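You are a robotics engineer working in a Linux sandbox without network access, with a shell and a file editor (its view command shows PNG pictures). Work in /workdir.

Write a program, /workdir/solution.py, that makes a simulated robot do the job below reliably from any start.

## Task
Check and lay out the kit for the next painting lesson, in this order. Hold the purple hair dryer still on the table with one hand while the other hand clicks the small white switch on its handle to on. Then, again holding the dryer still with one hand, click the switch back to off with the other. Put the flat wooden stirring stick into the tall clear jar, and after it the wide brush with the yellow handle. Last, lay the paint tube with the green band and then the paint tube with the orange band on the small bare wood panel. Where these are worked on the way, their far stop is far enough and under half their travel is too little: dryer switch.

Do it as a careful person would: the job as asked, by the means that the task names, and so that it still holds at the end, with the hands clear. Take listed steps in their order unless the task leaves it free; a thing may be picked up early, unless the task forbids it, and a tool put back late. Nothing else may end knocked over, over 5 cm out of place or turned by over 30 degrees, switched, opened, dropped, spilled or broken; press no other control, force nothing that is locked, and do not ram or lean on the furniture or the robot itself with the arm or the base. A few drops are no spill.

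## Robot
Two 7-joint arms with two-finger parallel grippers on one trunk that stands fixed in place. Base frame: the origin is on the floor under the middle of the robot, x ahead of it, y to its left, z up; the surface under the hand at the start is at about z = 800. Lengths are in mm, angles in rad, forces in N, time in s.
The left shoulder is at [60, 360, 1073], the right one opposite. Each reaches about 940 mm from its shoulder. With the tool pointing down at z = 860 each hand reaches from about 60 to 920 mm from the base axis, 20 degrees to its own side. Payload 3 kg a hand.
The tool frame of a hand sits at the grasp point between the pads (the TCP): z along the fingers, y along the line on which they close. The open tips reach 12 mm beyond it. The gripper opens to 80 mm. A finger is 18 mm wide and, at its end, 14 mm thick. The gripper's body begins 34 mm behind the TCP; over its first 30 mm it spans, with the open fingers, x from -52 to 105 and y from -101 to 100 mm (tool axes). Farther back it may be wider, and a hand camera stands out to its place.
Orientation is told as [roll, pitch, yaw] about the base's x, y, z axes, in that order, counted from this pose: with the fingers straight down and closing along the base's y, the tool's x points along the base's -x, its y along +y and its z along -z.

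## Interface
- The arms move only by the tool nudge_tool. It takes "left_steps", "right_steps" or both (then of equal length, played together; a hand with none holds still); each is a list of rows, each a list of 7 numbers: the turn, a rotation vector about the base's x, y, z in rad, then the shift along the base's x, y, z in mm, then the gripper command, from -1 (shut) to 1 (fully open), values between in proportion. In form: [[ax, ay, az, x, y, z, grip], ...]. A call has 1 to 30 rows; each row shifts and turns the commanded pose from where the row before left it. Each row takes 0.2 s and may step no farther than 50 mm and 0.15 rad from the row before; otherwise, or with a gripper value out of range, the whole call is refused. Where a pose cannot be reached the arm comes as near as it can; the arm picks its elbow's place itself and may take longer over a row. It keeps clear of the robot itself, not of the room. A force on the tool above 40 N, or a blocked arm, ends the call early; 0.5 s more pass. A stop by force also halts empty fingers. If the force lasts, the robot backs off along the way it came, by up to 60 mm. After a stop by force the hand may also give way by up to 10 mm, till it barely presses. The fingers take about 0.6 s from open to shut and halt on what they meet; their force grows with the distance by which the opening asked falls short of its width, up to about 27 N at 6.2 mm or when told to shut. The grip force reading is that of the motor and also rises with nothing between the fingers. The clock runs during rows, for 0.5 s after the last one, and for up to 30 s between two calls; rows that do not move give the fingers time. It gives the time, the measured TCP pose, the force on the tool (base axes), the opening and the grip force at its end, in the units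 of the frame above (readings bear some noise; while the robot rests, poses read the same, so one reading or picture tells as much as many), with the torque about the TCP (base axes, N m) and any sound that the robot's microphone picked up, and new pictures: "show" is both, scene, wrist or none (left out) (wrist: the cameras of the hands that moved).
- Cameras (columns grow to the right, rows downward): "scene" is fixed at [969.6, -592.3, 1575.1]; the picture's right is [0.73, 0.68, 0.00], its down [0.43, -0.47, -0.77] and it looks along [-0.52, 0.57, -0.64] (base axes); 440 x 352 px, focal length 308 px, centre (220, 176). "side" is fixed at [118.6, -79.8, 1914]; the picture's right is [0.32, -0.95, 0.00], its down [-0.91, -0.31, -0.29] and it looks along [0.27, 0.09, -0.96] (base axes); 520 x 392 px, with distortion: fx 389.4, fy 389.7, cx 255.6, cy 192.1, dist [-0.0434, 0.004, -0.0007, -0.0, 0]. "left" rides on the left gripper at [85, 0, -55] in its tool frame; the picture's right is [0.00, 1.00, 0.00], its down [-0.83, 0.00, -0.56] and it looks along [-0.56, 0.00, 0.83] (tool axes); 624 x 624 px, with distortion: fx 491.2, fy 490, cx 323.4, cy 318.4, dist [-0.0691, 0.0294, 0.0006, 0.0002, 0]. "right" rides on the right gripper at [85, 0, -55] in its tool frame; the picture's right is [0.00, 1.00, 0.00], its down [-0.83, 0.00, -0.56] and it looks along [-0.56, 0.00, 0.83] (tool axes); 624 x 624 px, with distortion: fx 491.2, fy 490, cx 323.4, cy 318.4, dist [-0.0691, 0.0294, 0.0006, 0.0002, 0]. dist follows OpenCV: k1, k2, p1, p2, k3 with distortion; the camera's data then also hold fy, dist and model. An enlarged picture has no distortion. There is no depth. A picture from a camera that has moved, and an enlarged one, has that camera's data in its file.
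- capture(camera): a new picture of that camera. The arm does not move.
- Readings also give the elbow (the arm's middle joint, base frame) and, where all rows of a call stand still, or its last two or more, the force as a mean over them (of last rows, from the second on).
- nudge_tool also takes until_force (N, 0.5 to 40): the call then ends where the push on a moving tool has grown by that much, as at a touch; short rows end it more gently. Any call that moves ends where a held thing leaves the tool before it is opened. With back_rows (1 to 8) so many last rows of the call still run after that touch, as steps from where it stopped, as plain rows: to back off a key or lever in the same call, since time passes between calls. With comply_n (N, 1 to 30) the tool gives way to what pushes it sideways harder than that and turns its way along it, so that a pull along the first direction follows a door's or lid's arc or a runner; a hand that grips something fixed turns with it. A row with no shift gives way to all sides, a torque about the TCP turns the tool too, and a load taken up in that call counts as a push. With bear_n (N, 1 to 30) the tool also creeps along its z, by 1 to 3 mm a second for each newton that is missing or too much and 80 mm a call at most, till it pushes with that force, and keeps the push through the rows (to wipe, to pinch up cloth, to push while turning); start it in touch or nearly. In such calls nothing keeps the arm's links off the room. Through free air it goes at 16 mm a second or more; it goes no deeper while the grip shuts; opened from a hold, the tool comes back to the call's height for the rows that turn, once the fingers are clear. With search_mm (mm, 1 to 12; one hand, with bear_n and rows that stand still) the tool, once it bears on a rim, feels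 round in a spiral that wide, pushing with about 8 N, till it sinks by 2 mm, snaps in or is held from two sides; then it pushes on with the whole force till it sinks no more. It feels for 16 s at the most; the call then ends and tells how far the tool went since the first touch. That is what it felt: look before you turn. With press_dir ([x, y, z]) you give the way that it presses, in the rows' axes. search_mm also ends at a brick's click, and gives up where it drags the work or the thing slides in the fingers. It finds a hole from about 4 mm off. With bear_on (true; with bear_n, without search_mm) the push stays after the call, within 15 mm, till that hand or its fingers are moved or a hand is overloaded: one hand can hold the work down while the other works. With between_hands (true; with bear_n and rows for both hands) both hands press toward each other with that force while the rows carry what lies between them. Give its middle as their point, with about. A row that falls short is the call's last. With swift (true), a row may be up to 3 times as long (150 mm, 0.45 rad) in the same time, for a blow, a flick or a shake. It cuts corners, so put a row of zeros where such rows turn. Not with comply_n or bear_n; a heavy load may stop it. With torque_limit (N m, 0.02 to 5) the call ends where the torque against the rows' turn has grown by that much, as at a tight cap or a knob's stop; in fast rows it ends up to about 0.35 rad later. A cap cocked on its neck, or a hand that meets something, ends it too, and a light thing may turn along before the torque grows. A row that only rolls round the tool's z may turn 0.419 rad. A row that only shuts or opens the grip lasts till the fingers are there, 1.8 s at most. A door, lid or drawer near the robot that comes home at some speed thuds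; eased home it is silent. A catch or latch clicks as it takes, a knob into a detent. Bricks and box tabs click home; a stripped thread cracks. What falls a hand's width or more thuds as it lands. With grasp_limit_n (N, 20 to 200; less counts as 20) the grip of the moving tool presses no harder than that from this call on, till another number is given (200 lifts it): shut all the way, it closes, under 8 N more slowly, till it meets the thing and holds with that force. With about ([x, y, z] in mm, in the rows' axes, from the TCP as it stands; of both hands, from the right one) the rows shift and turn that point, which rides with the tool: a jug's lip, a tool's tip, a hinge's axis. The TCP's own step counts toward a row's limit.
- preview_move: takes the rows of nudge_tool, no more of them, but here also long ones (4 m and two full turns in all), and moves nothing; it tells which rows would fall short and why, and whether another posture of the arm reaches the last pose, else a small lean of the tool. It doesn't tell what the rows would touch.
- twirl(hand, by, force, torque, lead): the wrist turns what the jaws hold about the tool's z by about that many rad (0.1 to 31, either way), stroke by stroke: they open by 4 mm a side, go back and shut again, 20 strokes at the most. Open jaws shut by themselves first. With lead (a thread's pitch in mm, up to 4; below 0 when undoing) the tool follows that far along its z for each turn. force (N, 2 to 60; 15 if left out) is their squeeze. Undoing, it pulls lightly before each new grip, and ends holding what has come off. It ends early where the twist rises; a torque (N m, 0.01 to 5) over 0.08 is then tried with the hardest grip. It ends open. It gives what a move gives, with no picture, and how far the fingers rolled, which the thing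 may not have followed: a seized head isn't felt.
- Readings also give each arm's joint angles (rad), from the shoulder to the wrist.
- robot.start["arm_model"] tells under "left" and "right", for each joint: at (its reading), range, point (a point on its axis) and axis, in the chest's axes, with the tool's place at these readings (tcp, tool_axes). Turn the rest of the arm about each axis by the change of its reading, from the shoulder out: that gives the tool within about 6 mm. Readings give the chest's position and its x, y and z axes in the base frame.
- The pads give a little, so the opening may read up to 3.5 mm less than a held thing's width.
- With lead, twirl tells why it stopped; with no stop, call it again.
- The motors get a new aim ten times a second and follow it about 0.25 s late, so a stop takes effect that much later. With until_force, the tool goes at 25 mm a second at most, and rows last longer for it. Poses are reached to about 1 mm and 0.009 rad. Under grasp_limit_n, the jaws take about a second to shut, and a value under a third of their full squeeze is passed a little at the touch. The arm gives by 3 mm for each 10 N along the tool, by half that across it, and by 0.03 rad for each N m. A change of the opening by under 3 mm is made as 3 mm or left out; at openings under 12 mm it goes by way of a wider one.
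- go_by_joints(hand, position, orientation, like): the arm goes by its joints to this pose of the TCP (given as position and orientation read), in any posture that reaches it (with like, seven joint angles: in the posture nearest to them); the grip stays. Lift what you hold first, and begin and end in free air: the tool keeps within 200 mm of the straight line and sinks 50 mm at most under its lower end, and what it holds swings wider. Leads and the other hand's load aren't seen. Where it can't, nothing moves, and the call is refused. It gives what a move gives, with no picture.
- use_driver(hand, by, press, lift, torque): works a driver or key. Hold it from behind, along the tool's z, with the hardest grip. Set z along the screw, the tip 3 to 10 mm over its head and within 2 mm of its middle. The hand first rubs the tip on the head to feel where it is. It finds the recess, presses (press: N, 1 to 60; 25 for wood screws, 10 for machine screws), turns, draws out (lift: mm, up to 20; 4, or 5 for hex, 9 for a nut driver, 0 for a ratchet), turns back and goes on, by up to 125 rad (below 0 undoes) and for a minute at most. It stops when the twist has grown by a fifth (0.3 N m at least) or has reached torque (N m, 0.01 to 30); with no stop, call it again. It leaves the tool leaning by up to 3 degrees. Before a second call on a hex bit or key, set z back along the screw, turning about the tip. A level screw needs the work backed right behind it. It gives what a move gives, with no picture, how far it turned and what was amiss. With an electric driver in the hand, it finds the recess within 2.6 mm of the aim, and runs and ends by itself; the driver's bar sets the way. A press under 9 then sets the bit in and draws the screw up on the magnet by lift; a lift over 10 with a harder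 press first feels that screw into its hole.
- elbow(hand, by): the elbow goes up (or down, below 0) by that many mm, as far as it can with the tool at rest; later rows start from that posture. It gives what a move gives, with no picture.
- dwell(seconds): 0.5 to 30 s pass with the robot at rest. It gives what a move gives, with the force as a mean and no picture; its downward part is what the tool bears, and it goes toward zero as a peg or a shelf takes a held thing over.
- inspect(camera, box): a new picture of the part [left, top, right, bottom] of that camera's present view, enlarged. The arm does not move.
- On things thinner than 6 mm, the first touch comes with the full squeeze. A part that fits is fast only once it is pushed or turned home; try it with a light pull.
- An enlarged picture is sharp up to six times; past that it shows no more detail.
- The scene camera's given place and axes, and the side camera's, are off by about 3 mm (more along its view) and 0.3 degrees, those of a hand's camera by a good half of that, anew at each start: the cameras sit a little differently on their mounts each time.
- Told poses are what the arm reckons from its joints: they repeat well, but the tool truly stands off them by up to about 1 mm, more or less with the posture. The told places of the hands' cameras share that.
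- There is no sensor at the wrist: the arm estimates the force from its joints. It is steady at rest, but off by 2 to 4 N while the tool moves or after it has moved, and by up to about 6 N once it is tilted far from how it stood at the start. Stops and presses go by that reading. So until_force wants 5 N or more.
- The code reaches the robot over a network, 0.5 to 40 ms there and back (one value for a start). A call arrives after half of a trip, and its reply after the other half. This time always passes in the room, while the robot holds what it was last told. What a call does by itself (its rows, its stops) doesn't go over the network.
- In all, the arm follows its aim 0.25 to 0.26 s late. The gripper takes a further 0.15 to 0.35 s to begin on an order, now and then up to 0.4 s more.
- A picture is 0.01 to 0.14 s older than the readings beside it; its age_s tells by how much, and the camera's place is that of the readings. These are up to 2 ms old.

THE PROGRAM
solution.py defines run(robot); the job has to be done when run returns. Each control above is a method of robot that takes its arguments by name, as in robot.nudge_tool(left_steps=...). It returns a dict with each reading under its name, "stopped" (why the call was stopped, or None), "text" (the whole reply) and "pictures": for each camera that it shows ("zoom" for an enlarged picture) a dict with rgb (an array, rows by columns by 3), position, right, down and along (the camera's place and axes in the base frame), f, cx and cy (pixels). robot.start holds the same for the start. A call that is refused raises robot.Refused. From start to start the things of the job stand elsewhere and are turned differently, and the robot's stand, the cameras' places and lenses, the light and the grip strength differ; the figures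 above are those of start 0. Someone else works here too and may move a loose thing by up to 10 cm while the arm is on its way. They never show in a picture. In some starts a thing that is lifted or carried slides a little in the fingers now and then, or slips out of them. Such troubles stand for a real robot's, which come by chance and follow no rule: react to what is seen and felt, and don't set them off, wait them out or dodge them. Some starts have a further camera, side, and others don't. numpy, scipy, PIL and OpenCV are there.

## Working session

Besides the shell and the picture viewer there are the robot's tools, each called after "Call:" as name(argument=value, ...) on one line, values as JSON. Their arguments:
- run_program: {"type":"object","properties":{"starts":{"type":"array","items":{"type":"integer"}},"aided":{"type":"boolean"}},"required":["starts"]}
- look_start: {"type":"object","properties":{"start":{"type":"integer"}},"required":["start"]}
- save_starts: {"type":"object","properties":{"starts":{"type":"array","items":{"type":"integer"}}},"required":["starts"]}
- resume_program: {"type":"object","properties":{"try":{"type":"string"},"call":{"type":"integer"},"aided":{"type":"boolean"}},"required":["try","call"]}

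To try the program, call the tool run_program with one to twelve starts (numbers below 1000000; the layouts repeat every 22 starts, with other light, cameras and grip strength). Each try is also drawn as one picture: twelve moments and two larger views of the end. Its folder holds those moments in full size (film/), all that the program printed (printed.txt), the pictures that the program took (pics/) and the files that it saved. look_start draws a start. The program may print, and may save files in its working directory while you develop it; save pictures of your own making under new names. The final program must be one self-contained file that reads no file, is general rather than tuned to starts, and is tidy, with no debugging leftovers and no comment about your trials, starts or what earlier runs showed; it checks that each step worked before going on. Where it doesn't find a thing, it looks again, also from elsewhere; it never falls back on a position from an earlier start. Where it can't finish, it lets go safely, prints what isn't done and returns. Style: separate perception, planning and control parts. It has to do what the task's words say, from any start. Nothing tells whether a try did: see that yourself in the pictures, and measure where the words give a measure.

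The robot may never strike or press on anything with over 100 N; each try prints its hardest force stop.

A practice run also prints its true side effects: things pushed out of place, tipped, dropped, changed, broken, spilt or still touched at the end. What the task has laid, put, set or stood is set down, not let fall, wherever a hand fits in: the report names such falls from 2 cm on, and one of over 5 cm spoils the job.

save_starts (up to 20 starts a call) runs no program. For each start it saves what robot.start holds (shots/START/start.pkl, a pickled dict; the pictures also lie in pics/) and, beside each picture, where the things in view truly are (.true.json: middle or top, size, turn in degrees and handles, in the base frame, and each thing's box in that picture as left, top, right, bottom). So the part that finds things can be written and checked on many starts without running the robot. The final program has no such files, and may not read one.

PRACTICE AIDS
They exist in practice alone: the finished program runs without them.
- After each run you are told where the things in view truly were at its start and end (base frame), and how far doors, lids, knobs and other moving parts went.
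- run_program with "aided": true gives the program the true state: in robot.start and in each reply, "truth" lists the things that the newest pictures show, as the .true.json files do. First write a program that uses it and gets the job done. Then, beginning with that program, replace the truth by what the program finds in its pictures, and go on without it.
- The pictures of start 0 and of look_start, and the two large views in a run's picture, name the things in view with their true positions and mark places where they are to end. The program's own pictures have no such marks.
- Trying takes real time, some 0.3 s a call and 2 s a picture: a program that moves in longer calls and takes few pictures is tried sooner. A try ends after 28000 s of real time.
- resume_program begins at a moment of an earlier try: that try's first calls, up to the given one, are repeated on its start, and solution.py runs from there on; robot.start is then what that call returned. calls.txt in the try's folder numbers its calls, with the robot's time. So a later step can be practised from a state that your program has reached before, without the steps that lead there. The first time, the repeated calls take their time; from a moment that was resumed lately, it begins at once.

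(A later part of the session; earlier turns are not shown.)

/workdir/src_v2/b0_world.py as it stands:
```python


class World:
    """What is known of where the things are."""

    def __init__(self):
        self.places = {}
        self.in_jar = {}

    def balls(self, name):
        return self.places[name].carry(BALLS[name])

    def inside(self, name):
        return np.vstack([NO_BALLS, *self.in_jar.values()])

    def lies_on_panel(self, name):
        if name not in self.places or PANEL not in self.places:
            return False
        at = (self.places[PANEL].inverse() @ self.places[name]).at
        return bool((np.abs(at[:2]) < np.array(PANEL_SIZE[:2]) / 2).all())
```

```bash
cd /workdir && wc -l src/*.py && cat src/a1_head.py src/a2_parts.py src/b0_world.py
```

```text
  154 src/a1_head.py
   81 src/a2_parts.py
   46 src/b0_world.py
  217 src/b1_view.py
  188 src/b2_find.py
  123 src/b3_eyes.py
  197 src/c_plan.py
  410 src/d_task.py
  251 src/e_ctrl.py
  290 src/f_job.py
 1957 total
"""Check the hair dryer and lay out the painting kit with a two-armed robot.

Lengths are in mm, angles in rad, places in the robot's base frame.
The parts are: geometry, the things' shapes, perception, planning, control, and the job itself.
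"""
import contextlib
import copy
import itertools
from dataclasses import dataclass, replace

import cv2
import numpy as np
from scipy import ndimage, optimize
from scipy.spatial.transform import Rotation

HANDS = ("left", "right")
TABLE = 800.0
UP = np.array([0.0, 0.0, 1.0])


class Trouble(Exception):
    """A step could not be carried out."""


class Refusal(Trouble):
    """The robot refused a call, and nothing moved."""


class OutOfReach(Trouble):
    """No arm has a way to the place."""


class Lost(Trouble):
    """A thing was not found anywhere on the table."""


# ======================================================================================
# Geometry
# ======================================================================================

TOOL_DOWN = np.diag([-1.0, 1.0, -1.0])
NO_BALLS = np.zeros((0, 4))


def unit(vector):
    return np.asarray(vector, float) / np.linalg.norm(vector)


def heading(angle):
    return np.array([np.cos(angle), np.sin(angle), 0.0])


def turn(axis, angle):
    return Rotation.from_rotvec(unit(axis) * angle).as_matrix()


def other(hand):
    return HANDS[1 - HANDS.index(hand)]


@dataclass(frozen=True)
class Pose:
    """A frame: its origin, and its axes as the columns of a matrix."""
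    at: np.ndarray
    axes: np.ndarray

    @staticmethod
    def flat(at, angle):
        return Pose(np.array(at, float), turn(UP, angle))

    @property
    def yaw(self):
        return float(np.arctan2(self.axes[1, 0], self.axes[0, 0]))

    def __matmul__(self, inner):
        return Pose(self.at + self.axes @ inner.at, self.axes @ inner.axes)

    def inverse(self):
        return Pose(-self.axes.T @ self.at, self.axes.T)

    def shifted(self, by):
        return Pose(self.at + by, self.axes)

    def apply(self, points):
        return np.asarray(points, float) @ self.axes.T + self.at

    def carry(self, balls):
        """Moves balls (rows of x, y, z, radius) from this frame into the outer one."""
        return np.column_stack([self.apply(balls[:, :3]), balls[:, 3]])

    def angle_to(self, goal):
        return float(Rotation.from_matrix(goal.axes @ self.axes.T).magnitude())


def tool_axes(pitch, side=1, roll=0.0):
    """Axes of a tool that reaches down and closes along y.

    Its fingers lean by pitch toward +x and by roll about x; its camera is on the given side of x.
    """
    z = np.array([np.sin(pitch), 0.0, -np.cos(pitch)])
    x = side * np.array([np.cos(pitch), 0.0, np.sin(pitch)])
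    return turn([1, 0, 0], roll) @ np.column_stack([x, np.cross(z, x), z])


def chain(start, end, count):
    """A row of balls, given the first and the last as x, y, z, radius."""
    return np.linspace(np.array(start, float), np.array(end, float), count)


def ring(radius, height, count):
    angles = np.linspace(0, 2 * np.pi, count, endpoint=False)
    return np.column_stack([radius * np.cos(angles), radius * np.sin(angles), np.full(count, float(height))])


# ======================================================================================
# The things' shapes. Each has its own frame, with the origin on the table and z up.
# ======================================================================================

DRYER, STICK, BRUSH, JAR, PANEL = "hair dryer", "stirring stick", "brush", "jar", "wood panel"
GREEN, ORANGE = TUBES = "green paint tube", "orange paint tube"

# Dryer: the origin is under the crossing of the two axes; x runs along the handle, y to the nozzle.
DRYER_AXIS = 35.0
BARREL_PROFILE = ([-52, -42, 34, 112, 130], [25, 35, 35, 24.7, 23])
HANDLE_END = 155.0
KNOB_OFF, KNOB_TRAVEL, KNOB_TOP, KNOB_WIDTH = 69.0, 13.0, 58.6, 11.5
# Stick, brush (x toward the bristles), tube (x toward the cap), panel: origin under the middle.
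LENGTH = {STICK: 150.0, BRUSH: 200.0, GREEN: 118.0, ORANGE: 118.0}
AXIS_HEIGHT = {STICK: 1.5, BRUSH: 4.5, GREEN: 11.0, ORANGE: 11.0}
PANEL_SIZE = (152.0, 127.0, 9.0)
JAR_RADIUS, JAR_FOOT, JAR_HEIGHT, JAR_FLOOR = 48.5, 43.0, 170.0, 5.0


def barrel_radius(along):
    return np.interp(along, *BARREL_PROFILE)


JAR_RIM = np.column_stack([ring(JAR_RADIUS - 2, JAR_HEIGHT - 2, 64), np.full(64, 2.5)])
TUBE_BALLS = np.vstack([chain([-52, -15, 2, 7], [0, -6, 9, 11], 5), chain([-52, 15, 2, 7], [0, 6, 9, 11], 5),
                        chain([12, 0, 11, 16], [48, 0, 15, 13], 4)])
BALLS = {
    DRYER: np.vstack([[[0, y, DRYER_AXIS, barrel_radius(y) + 0.5] for y in range(-26, 115, 14)],
                      [[x, 122, DRYER_AXIS + z, 9] for x, z, _ in ring(15, 0, 8)],
                      chain([45, 0, DRYER_AXIS, 17], [142, 0, DRYER_AXIS, 15], 8)]),
    STICK: np.vstack([chain([-72, y, 0, 4], [72, y, 0, 4], 14) for y in (-5, 5)]),
    BRUSH: np.vstack([chain([-97, 0, 4, 4], [45, 0, 5, 6], 15)]
                     + [chain([60, y / 2, 4, 7], [94, y, 4, 7], 4) for y in (-8, 8)]),
    GREEN: TUBE_BALLS,
    ORANGE: TUBE_BALLS,
    PANEL: np.array([[x, y, 0, 11] for x in np.linspace(-68, 68, 8) for y in (-55, 55)]
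                    + [[x, y, 0, 11] for x in (-68, 68) for y in np.linspace(-36, 36, 5)], float),
    JAR: np.vstack([chain([0, 0, 30, JAR_FOOT + 4], [0, 0, 125, JAR_RADIUS + 2], 5),
                    np.column_stack([ring(JAR_RADIUS - 15, JAR_HEIGHT - 13, 16), np.full(16, 18.0)])]),
}


@dataclass(frozen=True)
class Part:
    """A convex piece of a thing, as the cameras see it. A part with no paint only hides others."""
    paint: str
    points: np.ndarray
    on_top: int = 0


def placed(parts, pose):
    return [Part(part.paint, pose.apply(part.points), part.on_top) for part in parts]


def box(low, high):
    return np.array(list(itertools.product(*zip(low, high))), float)


def lathe(*sections):
    """Points round an x axis; each section is x, half width, half thickness and the height of its middle."""
    angles = np.linspace(0, 2 * np.pi, 28, endpoint=False)
    return np.array([[x, wide * np.cos(angle), height + thick * np.sin(angle)]
                     for x, wide, thick, height in sections for angle in angles])


def rod(height, *sections):
    return lathe(*[(x, radius, radius, height) for x, radius in sections])


def tube_parts(paint):
    tail, band, shoulder, neck = (-59, 21.5, 0.8, 2), (14.2, 15.4, 10, 12.4), (31.4, 13.6, 12, 14.7), (37, 13.8, 13.8, 15.4)
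    return [Part("pale", lathe(tail, band)), Part(paint, lathe(band, shoulder)), Part("", lathe(shoulder, neck)),
            Part("dark", lathe((40.3, 11.7, 11.7, 15.9), (58.6, 11.8, 11.8, 18.3)))]


ACROSS = Pose.flat([0, 0, 0], np.pi / 2)
PLATE = box([45.3, -7.7, 51.3], [77.5, 7.7, 52.3])
KNOB = np.vstack([box([-5, -4.7, 55.5], [5, 4.7, KNOB_TOP]), box([-3.7, -6, 55.5], [3.7, 6, KNOB_TOP])])
PARTS = {
    DRYER: [Part("purple", ACROSS.apply(rod(DRYER_AXIS, (-48, 26), (-38, 35), (32, 35), (108.7, 23.2)))),
            Part("", ACROSS.apply(rod(DRYER_AXIS, (108.7, 23.2), (130, 23)))),
            Part("", ACROSS.apply(rod(DRYER_AXIS, (-48, 26), (-54, 18)))),
            Part("purple", rod(DRYER_AXIS, (28, 18), (146, 14.6), (155, 10.7))),
            Part("", PLATE, on_top=1)],
    STICK: [Part("wood", box([-75.2, -8, 0], [75.2, 8, 2.5]))],
    BRUSH: [Part("yellow", rod(5.2, (-98.6, 2.5), (-50, 4.1), (0, 4.8), (36, 4))),
            Part("", lathe((36, 4, 4, 5.2), (74, 13.8, 4, 5))),
            Part("wood", lathe((74, 13.8, 4, 5), (99.4, 14.8, 3, 5)))],
    GREEN: tube_parts("green"),
    ORANGE: tube_parts("orange"),
    PANEL: [Part("wood", box([-75.7, -63.4, 1], [75.7, 63.4, 9.3]))],
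}
SIGHT_HEIGHT = {DRYER: 35.0, STICK: 2.0, BRUSH: 4.5, GREEN: 15.0, ORANGE: 15.0, PANEL: 7.0}
# Paints: hue (middle and half width, in degrees), and the ranges of saturation and of brightness against the table.
PAINTS = {"purple": ((-107, 32), (0.16, 2), (0.08, 3)), "wood": ((9, 13), (0.2, 0.75), (0.2, 3)),
          "yellow": ((18, 9), (0.52, 3), (0.2, 3)), "green": ((136, 18), (0.25, 3), (0.08, 3)),
          "orange": ((-12, 14), (0.45, 3), (0.3, 3)), "dark": (None, (-1, 0.55), (-1, 0.44)),
          "pale": (None, (-1, 0.2), (0.45, 9)), "pad": (None, (-1, 3), (-1, 0.58)),
          "bare": (None, (-1, 0.14), (0.6, 9))}
WEIGHTS = {"dark": 0.7, "yellow": 2.5, "pale": 0.7}
# The part of the table on which the things are sought.
REACH = (np.array([180.0, -560.0]), np.array([980.0, 620.0]))

# The hand: its camera's frame (right, down, along) in the tool frame, and how far the fingertips reach.
CAMERA_PITCH = 0.5975
MOUNT = Pose(np.array([85.0, 0.0, -55.0]), turn([0, 1, 0], -CAMERA_PITCH) @ turn(UP, np.pi / 2))
TIP = 11.5


def pad_parts(opening):
    outline = [(8.5, -5.8), (8.5, 8), (7.5, 10.3), (5, TIP)]
    return [Part("pad", np.array([[flip * x, side * (opening / 2 + y), z] for x, z in outline for flip in (-1, 1)
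                                  for y in (0.2, 9.3)])) for side in (-1, 1)]


def finger_blocks(opening):
    """Convex pieces that cover the fingers in their own camera's picture, with a margin."""
    half = opening / 2
    return [np.vstack([box([-9.5, side * (half + inner), low], [9.5, side * (half + inner + 16.5), high])
                       for inner, low, high in pieces])
            for side in (-1, 1) for pieces in (((-0.8, -6.5, 12),), ((6, -8, -4), (13, -36, -20)))]


class World:
    """What is known of the table and of where the things are."""
    CELL = 3.0

    def __init__(self):
        self.places = {}    # things that lie or stand free: their poses
        self.lately = {}    # where each thing was last known to be
        self.held = {}      # for each hand that carries a thing: its name, and the tool's pose in its frame
        self.in_jar = {}    # things in the jar: balls along them, in the jar's frame
        self.crossed = {}   # things that the dryer's cord lies across: where along them
        x, y = np.meshgrid(*(np.arange(low, high, self.CELL) for low, high in zip(*REACH)), indexing="ij")
        self.grid = np.stack([x, y, np.full_like(x, TABLE + 2)], -1)
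        self.bare, self.dark = np.zeros(x.shape), np.zeros(x.shape)

    def on_map(self, chart, points):
        cells = np.moveaxis((points[..., :2] - REACH[0]) / self.CELL, -1, 0)
        return ndimage.map_coordinates(chart, cells, order=1)

    def inside_jar(self):
        return self.places[JAR].carry(np.vstack([NO_BALLS, *self.in_jar.values()]))

    def balls(self, name):
        balls = self.places[name].carry(BALLS[name])
        return np.vstack([balls, self.inside_jar()]) if name == JAR else balls

    def load(self, hand):
        """Balls round what the hand carries, in its tool frame."""
        if hand not in self.held:
            return NO_BALLS
        name, grip = self.held[hand]
        return grip.inverse().carry(BALLS[name])

    def panel_margin(self, points):
        """How far within the panel's edges each point lies."""
        if PANEL not in self.places:
            return np.full(len(points), -np.inf)
        return (np.array(PANEL_SIZE[:2]) / 2 - np.abs(self.places[PANEL].inverse().apply(points)[:, :2])).min(1)

    def lies_on_panel(self, name):
        """Whether a tube's middle is well within the panel, and neither of its ends far beyond it."""
        if name not in self.places:
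            return False
        middle, *ends = self.panel_margin(self.places[name].apply([[0, 0, 0], [-50, 0, 0], [45, 0, 0]]))
        return middle > 12 and min(ends) > -5
```

```bash
cd /workdir && cat src/e_ctrl.py src/f_job.py
```

```text
# ======================================================================================
# Control
# ======================================================================================

class Driver:
    """Gives the robot its orders and keeps its latest readings."""

    def __init__(self, robot, arms, world):
        self.robot, self.arms, self.world, self.state = robot, arms, world, robot.start
        self.openings = {hand: 80.0 for hand in HANDS}

    def call(self, control, **arguments):
        try:
            reply = getattr(self.robot, control)(**arguments)
        except self.robot.Refused as refusal:
            raise Refusal(f"{control} was refused: {refusal}") from refusal
        if "left_position" in reply:
            self.state = reply
        return reply

    def pose(self, hand):
        axes = Rotation.from_euler("xyz", self.state[f"{hand}_orientation"]).as_matrix() @ TOOL_DOWN
        return Pose(np.array(self.state[f"{hand}_position"]), axes)

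    def joints(self, hand):
        return np.array(self.state[f"{hand}_joint angles"])

    def width(self, hand):
        return self.state[f"{hand}_gripper_width"]

    def force(self, hand):
        return np.array(self.state[f"{hand}_ft_force"])

    def bulk(self, hand, loaded=True):
        """Balls round an arm as it stands, and round what it carries."""
        load = self.pose(hand).carry(self.world.load(hand)) if loaded else NO_BALLS
        return np.vstack([self.arms[hand].bulk(self.joints(hand), self.width(hand)), load])

    def steps(self, hand, rows):
        grip = float(np.clip(self.openings[hand] / 40 - 1, -1, 1))
        return [[*map(float, row), grip] for row in rows]

    def rows_to(self, hand, goal, stride, count=1):
        """At least count even rows of turn and shift that lead the tool straight to a pose."""
        now = self.pose(hand)
        move = np.r_[Rotation.from_matrix(goal.axes @ now.axes.T).as_rotvec(), goal.at - now.at]
        count = int(np.ceil(max(count, np.linalg.norm(move[3:]) / stride, np.linalg.norm(move[:3]) / 0.12)))
        return [move / count] * count

    def play(self, hand, rows, **options):
        """Plays rows with the grip as it is. Tells why they were cut short, if they were."""
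        steps = self.steps(hand, rows)
        for first in range(0, len(steps), 30):
            stopped = self.call("nudge_tool", **{f"{hand}_steps": steps[first:first + 30]}, **options)["stopped"]
            if stopped:
                return stopped
        return None

    def check(self, hand, stopped=None):
        """Raises Trouble if the hand has lost its load, or if its move was cut short."""
        if hand in self.world.held:
            name, grip = self.world.held[hand]
            if self.width(hand) < 0.5 * width_at(name, grip.at[0]) or (stopped and self.is_empty(hand)):
                del self.world.held[hand]
                self.world.lately[name] = (self.pose(hand) @ grip.inverse()).at
                raise Trouble(f"the {name} slipped out of the {hand} hand")
        if stopped:
            raise Trouble(stopped)

    def is_empty(self, hand):
        """Gives the shut fingers time to close on nothing, and tells whether they did."""
        self.call("dwell", seconds=1.0)
        return self.width(hand) < 3

    def slide(self, hand, goal, stride=30.0, **options):
        """Moves the tool in a straight line through free air."""
        self.check(hand, self.play(hand, self.rows_to(hand, goal, stride), **options))

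    def shift(self, hand, by, stride=30.0, **options):
        self.slide(hand, self.pose(hand).shifted(by), stride, **options)

    def feel(self, hand, goal, stride, force):
        """Moves the tool toward a pose until it touches something, and tells how far from the pose it ended."""
        self.play(hand, self.rows_to(hand, goal, stride), until_force=force)
        self.check(hand)
        return float(np.linalg.norm(goal.at - self.pose(hand).at))

    def jaws(self, hand, opening, **options):
        if opening != self.openings[hand]:
            self.openings[hand] = opening
            self.play(hand, [np.zeros(6)], **options)
        return self.width(hand)

    def slide_both(self, goals, **options):
        count = max(len(self.rows_to(hand, goal, 40.0)) for hand, goal in goals.items())
        steps = {f"{hand}_steps": self.steps(hand, self.rows_to(hand, goal, 40.0, count)) for hand, goal in goals.items()}
        return self.call("nudge_tool", **steps, **options)

    def swing(self, hand, joints):
        """Moves the arm by its joints into a posture; if that is refused, leads the tool along the same way."""
        arm = self.arms[hand]
        pose = arm.pose(joints)
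        orientation = Rotation.from_matrix(pose.axes @ TOOL_DOWN).as_euler("xyz")
        try:
            self.check(hand, self.call("go_by_joints", hand=hand, position=pose.at.tolist(),
                                       orientation=orientation.tolist(), like=joints.tolist())["stopped"])
        except Refusal:
            start = self.joints(hand)
            for between in np.linspace(start, joints, int(np.abs(joints - start).max() / 0.25) + 2)[1:]:
                self.slide(hand, arm.pose(between))


class Mover:
    """Takes the arms about along planned routes, and works the fingers."""

    def __init__(self, driver, planner):
        self.driver, self.planner, self.world = driver, planner, driver.world

    def surroundings(self, hand, partner=NO_BALLS):
        """The obstacles for an arm as things stand now."""
        return self.planner.scene(hand, np.vstack([self.driver.bulk(other(hand)), partner]), load=self.world.load(hand),
                                  opening=self.driver.width(hand))

    def travel(self, hand, goal):
        """Takes the arm to a posture, and tells whether there was a way."""
        start = self.driver.joints(hand)
        if np.abs(goal - start).max() < 0.03:
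            return True
        route = self.planner.route(hand, start, goal, self.surroundings(hand))
        for before, after in zip([start, *route or []], route or []):
            for joints in self.planner.legs(hand, before, after):
                self.driver.swing(hand, joints)
        return route is not None

    def is_at(self, hand, pose, shift=45.0, angle=0.3):
        now = self.driver.pose(hand)
        return np.linalg.norm(now.at - pose.at) < shift and now.angle_to(pose) < angle

    def rest(self, hand):
        goal = self.planner.rests[hand]
        if np.abs(self.driver.joints(hand) - goal).max() > 0.15 and not self.travel(hand, goal):
            self.driver.shift(hand, 80 * UP)
            if not self.travel(hand, goal):
                raise Trouble(f"the {hand} arm has no way back")

    def go_to(self, stations, opening=None, alone=True):
        """Takes a hand to the outer end of the first station that it can get to; alone, once the other arm rests."""
        for station in one_each_hand_first(stations)[:10]:
            if alone:
                self.rest(other(station.hand))
            if opening:
                self.driver.jaws(station.hand, opening(station))
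            if self.travel(station.hand, station.joints[-1]):
                return station
        raise OutOfReach("no arm can get there")

    def nearby(self, stations):
        """The best of the stations whose outer end is close to where its hand is now, if there is one."""
        def gap(station):
            return np.abs(station.joints[-1] - self.driver.joints(station.hand)).max()

        close = [station for station in stations if self.is_at(station.hand, station.poses[-1]) and gap(station) < 0.9]
        return min(close, key=lambda station: station.cost + gap(station), default=None)

    def grasp(self, pick, name, place):
        """Lowers the open hand over the thing, shuts it, and lifts the thing."""
        driver, hand, goal = self.driver, pick.hand, place @ pick.grip
        driver.slide(hand, goal.shifted(25 * UP))
        if name in TUBES:
            short = driver.feel(hand, goal, 3.0, 8)
        else:
            short = driver.feel(hand, goal.shifted(5 * UP), 4.0, 8)
            for _ in range(2):
                if short < 3 and driver.pose(hand).at[2] > goal.at[2] + 2.2:
                    driver.feel(hand, goal.shifted(-3 * UP), 1.0, 5)
        if short > 4:
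            raise Trouble(f"the fingers met something over the {name}")
        width = driver.jaws(hand, 0.0, grasp_limit_n=20 if name in TUBES else 200)
        expected = width_at(name, pick.grip.at[0])
        if abs(width - expected) > 3 + 0.12 * expected:
            driver.jaws(hand, opening_for(name, pick.grip.at[0]))
            raise Trouble(f"the fingers did not shut on the {name} as they should")
        self.world.held[hand] = name, Pose(np.r_[pick.grip.at[:2], driver.pose(hand).at[2] - place.at[2]], pick.grip.axes)
        del self.world.places[name]
        self.world.crossed.pop(name, None)
        driver.shift(hand, 30 * UP if pick.draw is None else pick.draw, 10.0 if pick.draw is None else 5.0)
        driver.shift(hand, (HOVER - 30) * UP)

    def release(self, hand):
        name, grip = self.world.held.pop(hand)
        self.driver.jaws(hand, letting_go(name, grip))
        place = self.driver.pose(hand) @ grip.inverse()
        self.world.lately[name] = place.at
        return place

    def lay(self, station):
        """Lowers the held thing until it lies, lets go and rises."""
        driver, hand, goal = self.driver, station.hand, station.poses[0]
        name = self.world.held[hand][0]
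        driver.slide(hand, station.poses[-1])
        driver.slide(hand, station.poses[1])
        deep = goal.shifted(-3 * UP)
        if driver.feel(hand, deep, 1.5, 5) > 7 and driver.feel(hand, deep, 1.0, 5) > 22:
            driver.slide(hand, station.poses[-1])
            raise Trouble(f"something is in the way under the {name}")
        if name not in TUBES:
            driver.shift(hand, 1.5 * UP)
        place = self.release(hand)
        self.world.places[name] = Pose.flat(np.r_[place.at[:2], TABLE], place.yaw)
        driver.shift(hand, 100 * UP)

    def stand_in_jar(self, station):
        """Lowers the held thing into the jar, lets go and backs away."""
        driver, hand = self.driver, station.hand
        name = self.world.held[hand][0]
        deep, _, high = station.poses
        driver.slide(hand, high)
        above = deep.shifted(unit(high.at - deep.at) * 12)
        if driver.feel(hand, above, 5.0, 7) > 5 and driver.feel(hand, above, 2.0, 6) > 12:
            driver.slide(hand, high, 15.0)
            raise Trouble(f"the {name} met something on its way into the jar")
        driver.feel(hand, deep.shifted(-UP * (2.0 if name == BRUSH else 0.0)), 1.5, 5)
        self.release(hand)
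        driver.shift(hand, 50 * UP - 40 * driver.pose(hand).axes[:, 2], 15.0)
        driver.shift(hand, 60 * UP)

    def flick(self, hand, pinch, way):
        """Pinches the switch's knob, slides it to its stop and lets go. Tells how wide the fingers stood on it."""
        driver = self.driver
        driver.slide(hand, pinch.shifted(12 * UP), 10.0)
        driver.feel(hand, pinch, 2.0, 7)
        width = driver.jaws(hand, 0.0, grasp_limit_n=20)
        if abs(width - KNOB_WIDTH) < 2:
            driver.feel(hand, driver.pose(hand).shifted(way), 1.2, 14)
        driver.jaws(hand, KNOB_OPENING)
        driver.shift(hand, 75 * UP)
        return width

    def withdraw(self, hand):
        """Opens an empty hand a little and takes the hand straight up, clear of whatever it was at."""
        driver = self.driver
        if hand not in self.world.held:
            driver.jaws(hand, min(80.0, max(driver.width(hand) + 14 * (driver.openings[hand] == 0), 24.0)))
        pose = driver.pose(hand)
        lowest = pose.carry(np.vstack([[0, 0, 0, TIP], self.world.load(hand)]))[:, 2].min()
        over_jar = JAR in self.world.lately and np.linalg.norm((pose.at - self.world.lately[JAR])[:2]) < 110
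        rise = TABLE + (JAR_HEIGHT + 60 if over_jar else HOVER) - lowest
        if rise > 10:
            driver.shift(hand, rise * UP, 15.0)


# ======================================================================================
# The job
# ======================================================================================

ATTEMPTS = 7
LOOKS = 5
SEARCH_POINTS = np.array([[x, y, TABLE] for x in (340, 570, 800) for y in (-350, -120, 110, 340)], float)


class Job:
    """The steps of the job, each checked by a look, and tried again where it went wrong."""

    def __init__(self, robot):
        start = robot.start
        chest = Pose(np.array(start["chest position"]), np.array(start["chest axes"]).T)
        arms = {hand: Arm(start["arm_model"][hand], chest) for hand in HANDS}
        self.world = World()
        self.driver = Driver(robot, arms, self.world)
        self.eyes = Eyes(self.driver, self.world)
        self.planner = Planner(arms, self.world)
        self.mover = Mover(self.driver, self.planner)
        self.was_on = False
        self.let_go = set()

    def run(self):
        steps = [("look over the table", self.survey), ("switch the hair dryer on and off again", self.check_dryer)]
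        steps += [(f"put the {name} {'into' if GOAL[name] == JAR else 'on'} the {GOAL[name]}",
                   lambda name=name: self.lay_out(name)) for name in GOAL]
        steps.append(("make sure that both tubes lie on the panel", self.check_panel))
        while steps and self.attempt(*steps[0]):
            steps.pop(0)
        self.clear_hands()
        print("Not done: " + "; ".join(title for title, _ in steps) if steps else "Done.")

    def attempt(self, title, action):
        for _ in range(ATTEMPTS):
            try:
                action()
                return True
            except Trouble as trouble:
                print(f"Trouble while trying to {title}: {trouble}")
                self.recover()
        return False

    def recover(self):
        """Gets both hands clear of the things, the one with a thing in its fingers last."""
        for hand in sorted(HANDS, key=lambda hand: self.driver.openings[hand] == 0):
            with contextlib.suppress(Trouble):
                self.mover.withdraw(hand)

    def clear_hands(self):
        """Sets down whatever is still held, and takes both arms out of the way."""
        for hand in list(self.world.held):
            self.attempt("set down what is held", lambda: self.set_down(hand) if hand in self.world.held else None)
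        for hand in HANDS + HANDS:
            with contextlib.suppress(Trouble):
                self.mover.rest(hand)

    # ---- looking ----

    def survey(self):
        """Looks at the far and the near half of the table with both hands."""
        views, pictures = {hand: [] for hand in HANDS}, {}
        for x, sides, tilt in ((600, (200, -200), 0.0), (400, (240, -180), 0.35)):
            goals = {hand: Pose(np.array([x, y, TABLE + 450]), turn([0, 1, 0], tilt) @ TOOL_DOWN)
                     for hand, y in zip(HANDS, sides)}
            pictures = self.driver.slide_both(goals, show="wrist")["pictures"]
            for hand in HANDS:
                views[hand].append(self.eyes.develop(hand, pictures[hand]))
        for hand in HANDS:
            self.eyes.calibrate(hand, pictures[hand], views[hand])
        views = [view for pair in zip(*views.values()) for view in pair]
        for view in views:
            self.eyes.chart(view)
        for name in THINGS:
            self.eyes.seek(views[::-1], name)

    def look(self, hand, *wanted):
        return self.eyes.update(self.eyes.take(hand), *wanted)

    def view_of(self, target, distances=(330, 400, 520), leans=(0.0, 0.25, 0.5, 0.8)):
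        """Takes a free hand to where its camera looks down on a point, and takes a picture."""
        stations = cheapest(station for hand in HANDS if hand not in self.world.held
                            for station in self.planner.views(hand, self.driver.joints(hand), target,
                                                              self.planner.scene(hand), distances, leans))
        return self.eyes.take(self.mover.go_to(stations, lambda _: 80.0).hand)

    def find(self, *names):
        """Searches the table for those of the things whose place is not known, beginning where they last were."""
        for name in names:
            last = np.r_[self.world.lately.get(name, SEARCH_POINTS.mean(0))[:2], TABLE]
            for target in [last, *sorted(SEARCH_POINTS, key=lambda point: np.linalg.norm(point - last))]:
                if name not in self.world.places:
                    with contextlib.suppress(OutOfReach):
                        self.eyes.update(self.view_of(target + (name == JAR) * 100 * UP), name)
            if name not in self.world.places:
                self.eyes.mistaken[name].clear()
                raise Lost(f"the {name} is nowhere to be seen")

    def confirm(self, hand, name):
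        """Looks at a thing from close by, and tells whether it is in view."""
        expected = self.world.places[name].at
        if self.look(hand, name):
            return True
        if name in self.world.places:
            self.eyes.update(self.view_of(expected), name)
        if name not in self.world.places:
            self.eyes.mistaken[name].append(expected)
        return False

    def watch(self, put, name):
        """Has the free hand look at where the other one is about to put its load. Returns that hand's view."""
        hand = other(put.hand)
        target = self.world.places[name].at + (name == JAR) * 110 * UP
        scene = self.mover.surroundings(hand, self.planner.sweep(put))
        stations = self.planner.views(hand, self.driver.joints(hand), target, scene, (420, 520, 660), (0.6, 0.4, 0.8, 1.05))
        with contextlib.suppress(OutOfReach):
            self.mover.go_to(stations, lambda _: 80.0, alone=False)
        view = self.eyes.take(hand)
        self.eyes.update(view, name)
        return view

    # ---- the dryer ----

    def hold_dryer(self):
        """Grips the dryer where it lies, and returns the station of the hand that holds it."""
        driver = self.driver
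        for _ in range(LOOKS):
            self.find(DRYER)
            planned = self.world.places[DRYER]
            hold = self.mover.go_to(self.planner.holds_to_click(), lambda _: DRYER_OPENING)
            hand = hold.hand
            for pose in hold.poses[:0:-1]:
                driver.slide(hand, self.world.places[DRYER] @ planned.inverse() @ pose)
                if not self.confirm(hand, DRYER) or differs(self.world.places[DRYER], planned, 15, 0.1):
                    self.mover.withdraw(hand)
                    break
            else:
                hold.poses = [self.world.places[DRYER] @ planned.inverse() @ pose for pose in hold.poses]
                if driver.feel(hand, hold.poses[0], 5.0, 8) > 8:
                    raise Trouble("the fingers met something over the hair dryer")
                if not 22 < driver.jaws(hand, 0.0, grasp_limit_n=200) < 60:
                    raise Trouble("the fingers did not shut on the hair dryer")
                return hold
        raise Trouble("the hair dryer is not where it seemed to be")

    def see_switch(self, hand, *earlier):
        """Looks at the switch. Returns the view, the pose of the knob's top, and how far it has slid toward on."""
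        view = self.eyes.take(hand)
        found = self.eyes.update(view, DRYER) and switch_at([*earlier, view], self.world.places[DRYER])
        if not found:
            raise Trouble("the switch is not to be seen")
        return view, *found

    def set_switch(self, click, holder, on):
        """Slides the switch to on or to off, until a look shows it there."""
        driver, hand, lift = self.driver, click.hand, 0.0
        for _ in range(LOOKS):
            view, knob, slid = self.see_switch(hand)
            if slid > 0.7 * KNOB_TRAVEL if on else slid < 0.3 * KNOB_TRAVEL:
                return
            driver.slide(hand, (knob @ click.grip).shifted(24 * UP), 15.0)
            _, knob, slid = self.see_switch(hand, view)
            if driver.width(holder) < 22:
                raise Trouble("the hair dryer is no longer held")
            left = KNOB_TRAVEL - slid if on else slid
            way = (KNOB_TRAVEL + 2 if left > 0.7 * KNOB_TRAVEL else left + 3) * knob.axes[:, 0] * (-1 if on else 1)
            width = self.mover.flick(hand, (knob @ click.grip).shifted(lift * UP), way)
            lift += 1.5 if width > KNOB_WIDTH + 2 else -1.2
        raise Trouble("the switch does not move")

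    def check_dryer(self):
        driver = self.driver
        hold = self.hold_dryer()
        hand = other(hold.hand)
        click = self.mover.go_to(self.planner.clicks(hand, driver.bulk(hold.hand)), lambda _: KNOB_OPENING, alone=False)
        if not self.was_on:
            self.set_switch(click, hold.hand, on=True)
            self.was_on = True
        self.set_switch(click, hold.hand, on=False)
        driver.slide(hand, click.poses[-1])
        self.mover.rest(hand)
        driver.jaws(hold.hand, DRYER_OPENING)
        for pose in hold.poses[1:]:
            driver.slide(hold.hand, pose)

    # ---- the kit ----

    def take(self, name):
        """Picks the thing up so that it can go to its goal, turning it round on the table first if need be."""
        for _ in range(LOOKS + 2):
            self.find(GOAL[name], name)
            picks, spots = self.planner.transfers(name), None
            if not picks:
                spots = self.planner.handy_spots(name)
                picks = self.planner.reseats(name, spots)
            planned = self.mover.go_to(picks, lambda pick: opening_for(name, pick.grip.at[0]))
            hand = planned.hand
            if not self.confirm(hand, name):
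                continue
            pick = self.mover.nearby([pick for pick in self.planner.picks(hand, name, reseat=bool(spots))
                                      if pick.option == planned.option and pick.cost < planned.cost + 2.5])
            if pick is None:
                continue
            place = self.world.places[name]
            self.driver.slide(hand, pick.poses[-1])
            self.driver.slide(hand, pick.poses[0].shifted(45 * UP))
            self.look(hand, name)
            if name not in self.world.places or differs(self.world.places[name], place, 8, 0.15):
                self.mover.withdraw(hand)
                continue
            self.mover.grasp(pick, name, self.world.places[name])
            if not spots:
                return
            self.set_down(hand, spots)
        raise Trouble(f"the {name} is not where it seemed to be")

    def set_down(self, hand, spots=None):
        """Lays the held thing on the bare table."""
        name, grip = self.world.held[hand]
        spots = spots or self.planner.spots(name, self.driver.pose(hand).at)
        self.mover.lay(self.mover.go_to(self.planner.lays(hand, name, grip, spots)))

    def put(self, hand):
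        """Takes the held thing to its goal, makes sure of the goal and of the grip, and puts it there."""
        name = self.world.held[hand][0]
        goal = GOAL[name]
        for _ in range(LOOKS):
            self.find(goal)
            puts = self.planner.puts(hand, *self.world.held[hand])
            if not puts:
                self.set_down(hand)
                raise Trouble(f"the {name} can't get to the {goal} as it is held")
            put = self.mover.go_to(puts)
            views = [self.eyes.take(hand)]
            if goal == JAR or not self.eyes.update(views[0], goal):
                if goal not in self.world.places:
                    continue
                views.append(self.watch(put, goal))
            if goal not in self.world.places:
                continue
            if goal == JAR:
                self.world.held[hand] = name, grip_seen(views, name, self.driver.pose(hand), self.world.held[hand][1])
            puts = self.planner.puts(hand, *self.world.held[hand])
            put = self.mover.nearby([each for each in puts if each.cost < puts[0].cost + 2.5])
            if put:
                (self.mover.stand_in_jar if goal == JAR else self.mover.lay)(put)
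                self.let_go.add(name)
                return
        raise Trouble(f"the {goal} is not where it seemed to be")

    def is_in_place(self, name):
        """Looks from above whether the thing is in the jar or on the panel."""
        goal = GOAL[name]
        for distance in (240, 330):
            self.find(goal)
            target = self.world.places[goal].at + (JAR_HEIGHT if goal == JAR else 60) * UP
            view = self.view_of(target, (distance, distance + 60), (0.0, 0.12, 0.3))
            if goal == PANEL and self.eyes.update(view, goal, name):
                return self.world.lies_on_panel(name)
            if goal == JAR and self.eyes.update(view, goal):
                balls = leaning_in_jar(view, name, self.world.places[JAR])
                if balls is not None:
                    self.world.in_jar[name] = balls
                    return True
        return False

    def lay_out(self, name):
        if not self.world.held:
            if name in self.world.lately and name not in self.world.places and self.is_in_place(name):
                return
            self.take(name)
        self.put(*self.world.held)
        if not self.is_in_place(name):
            raise Trouble(f"the {name} is not seen in its place")

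    def check_panel(self):
        for name in TUBES:
            if not self.world.lies_on_panel(name) and (self.world.held or not self.is_in_place(name)):
                self.lay_out(name)


def differs(pose, planned, shift, angle):
    return np.linalg.norm((pose.at - planned.at)[:2]) > shift or pose.angle_to(planned) > angle


def run(robot):
    Job(robot).run()
```

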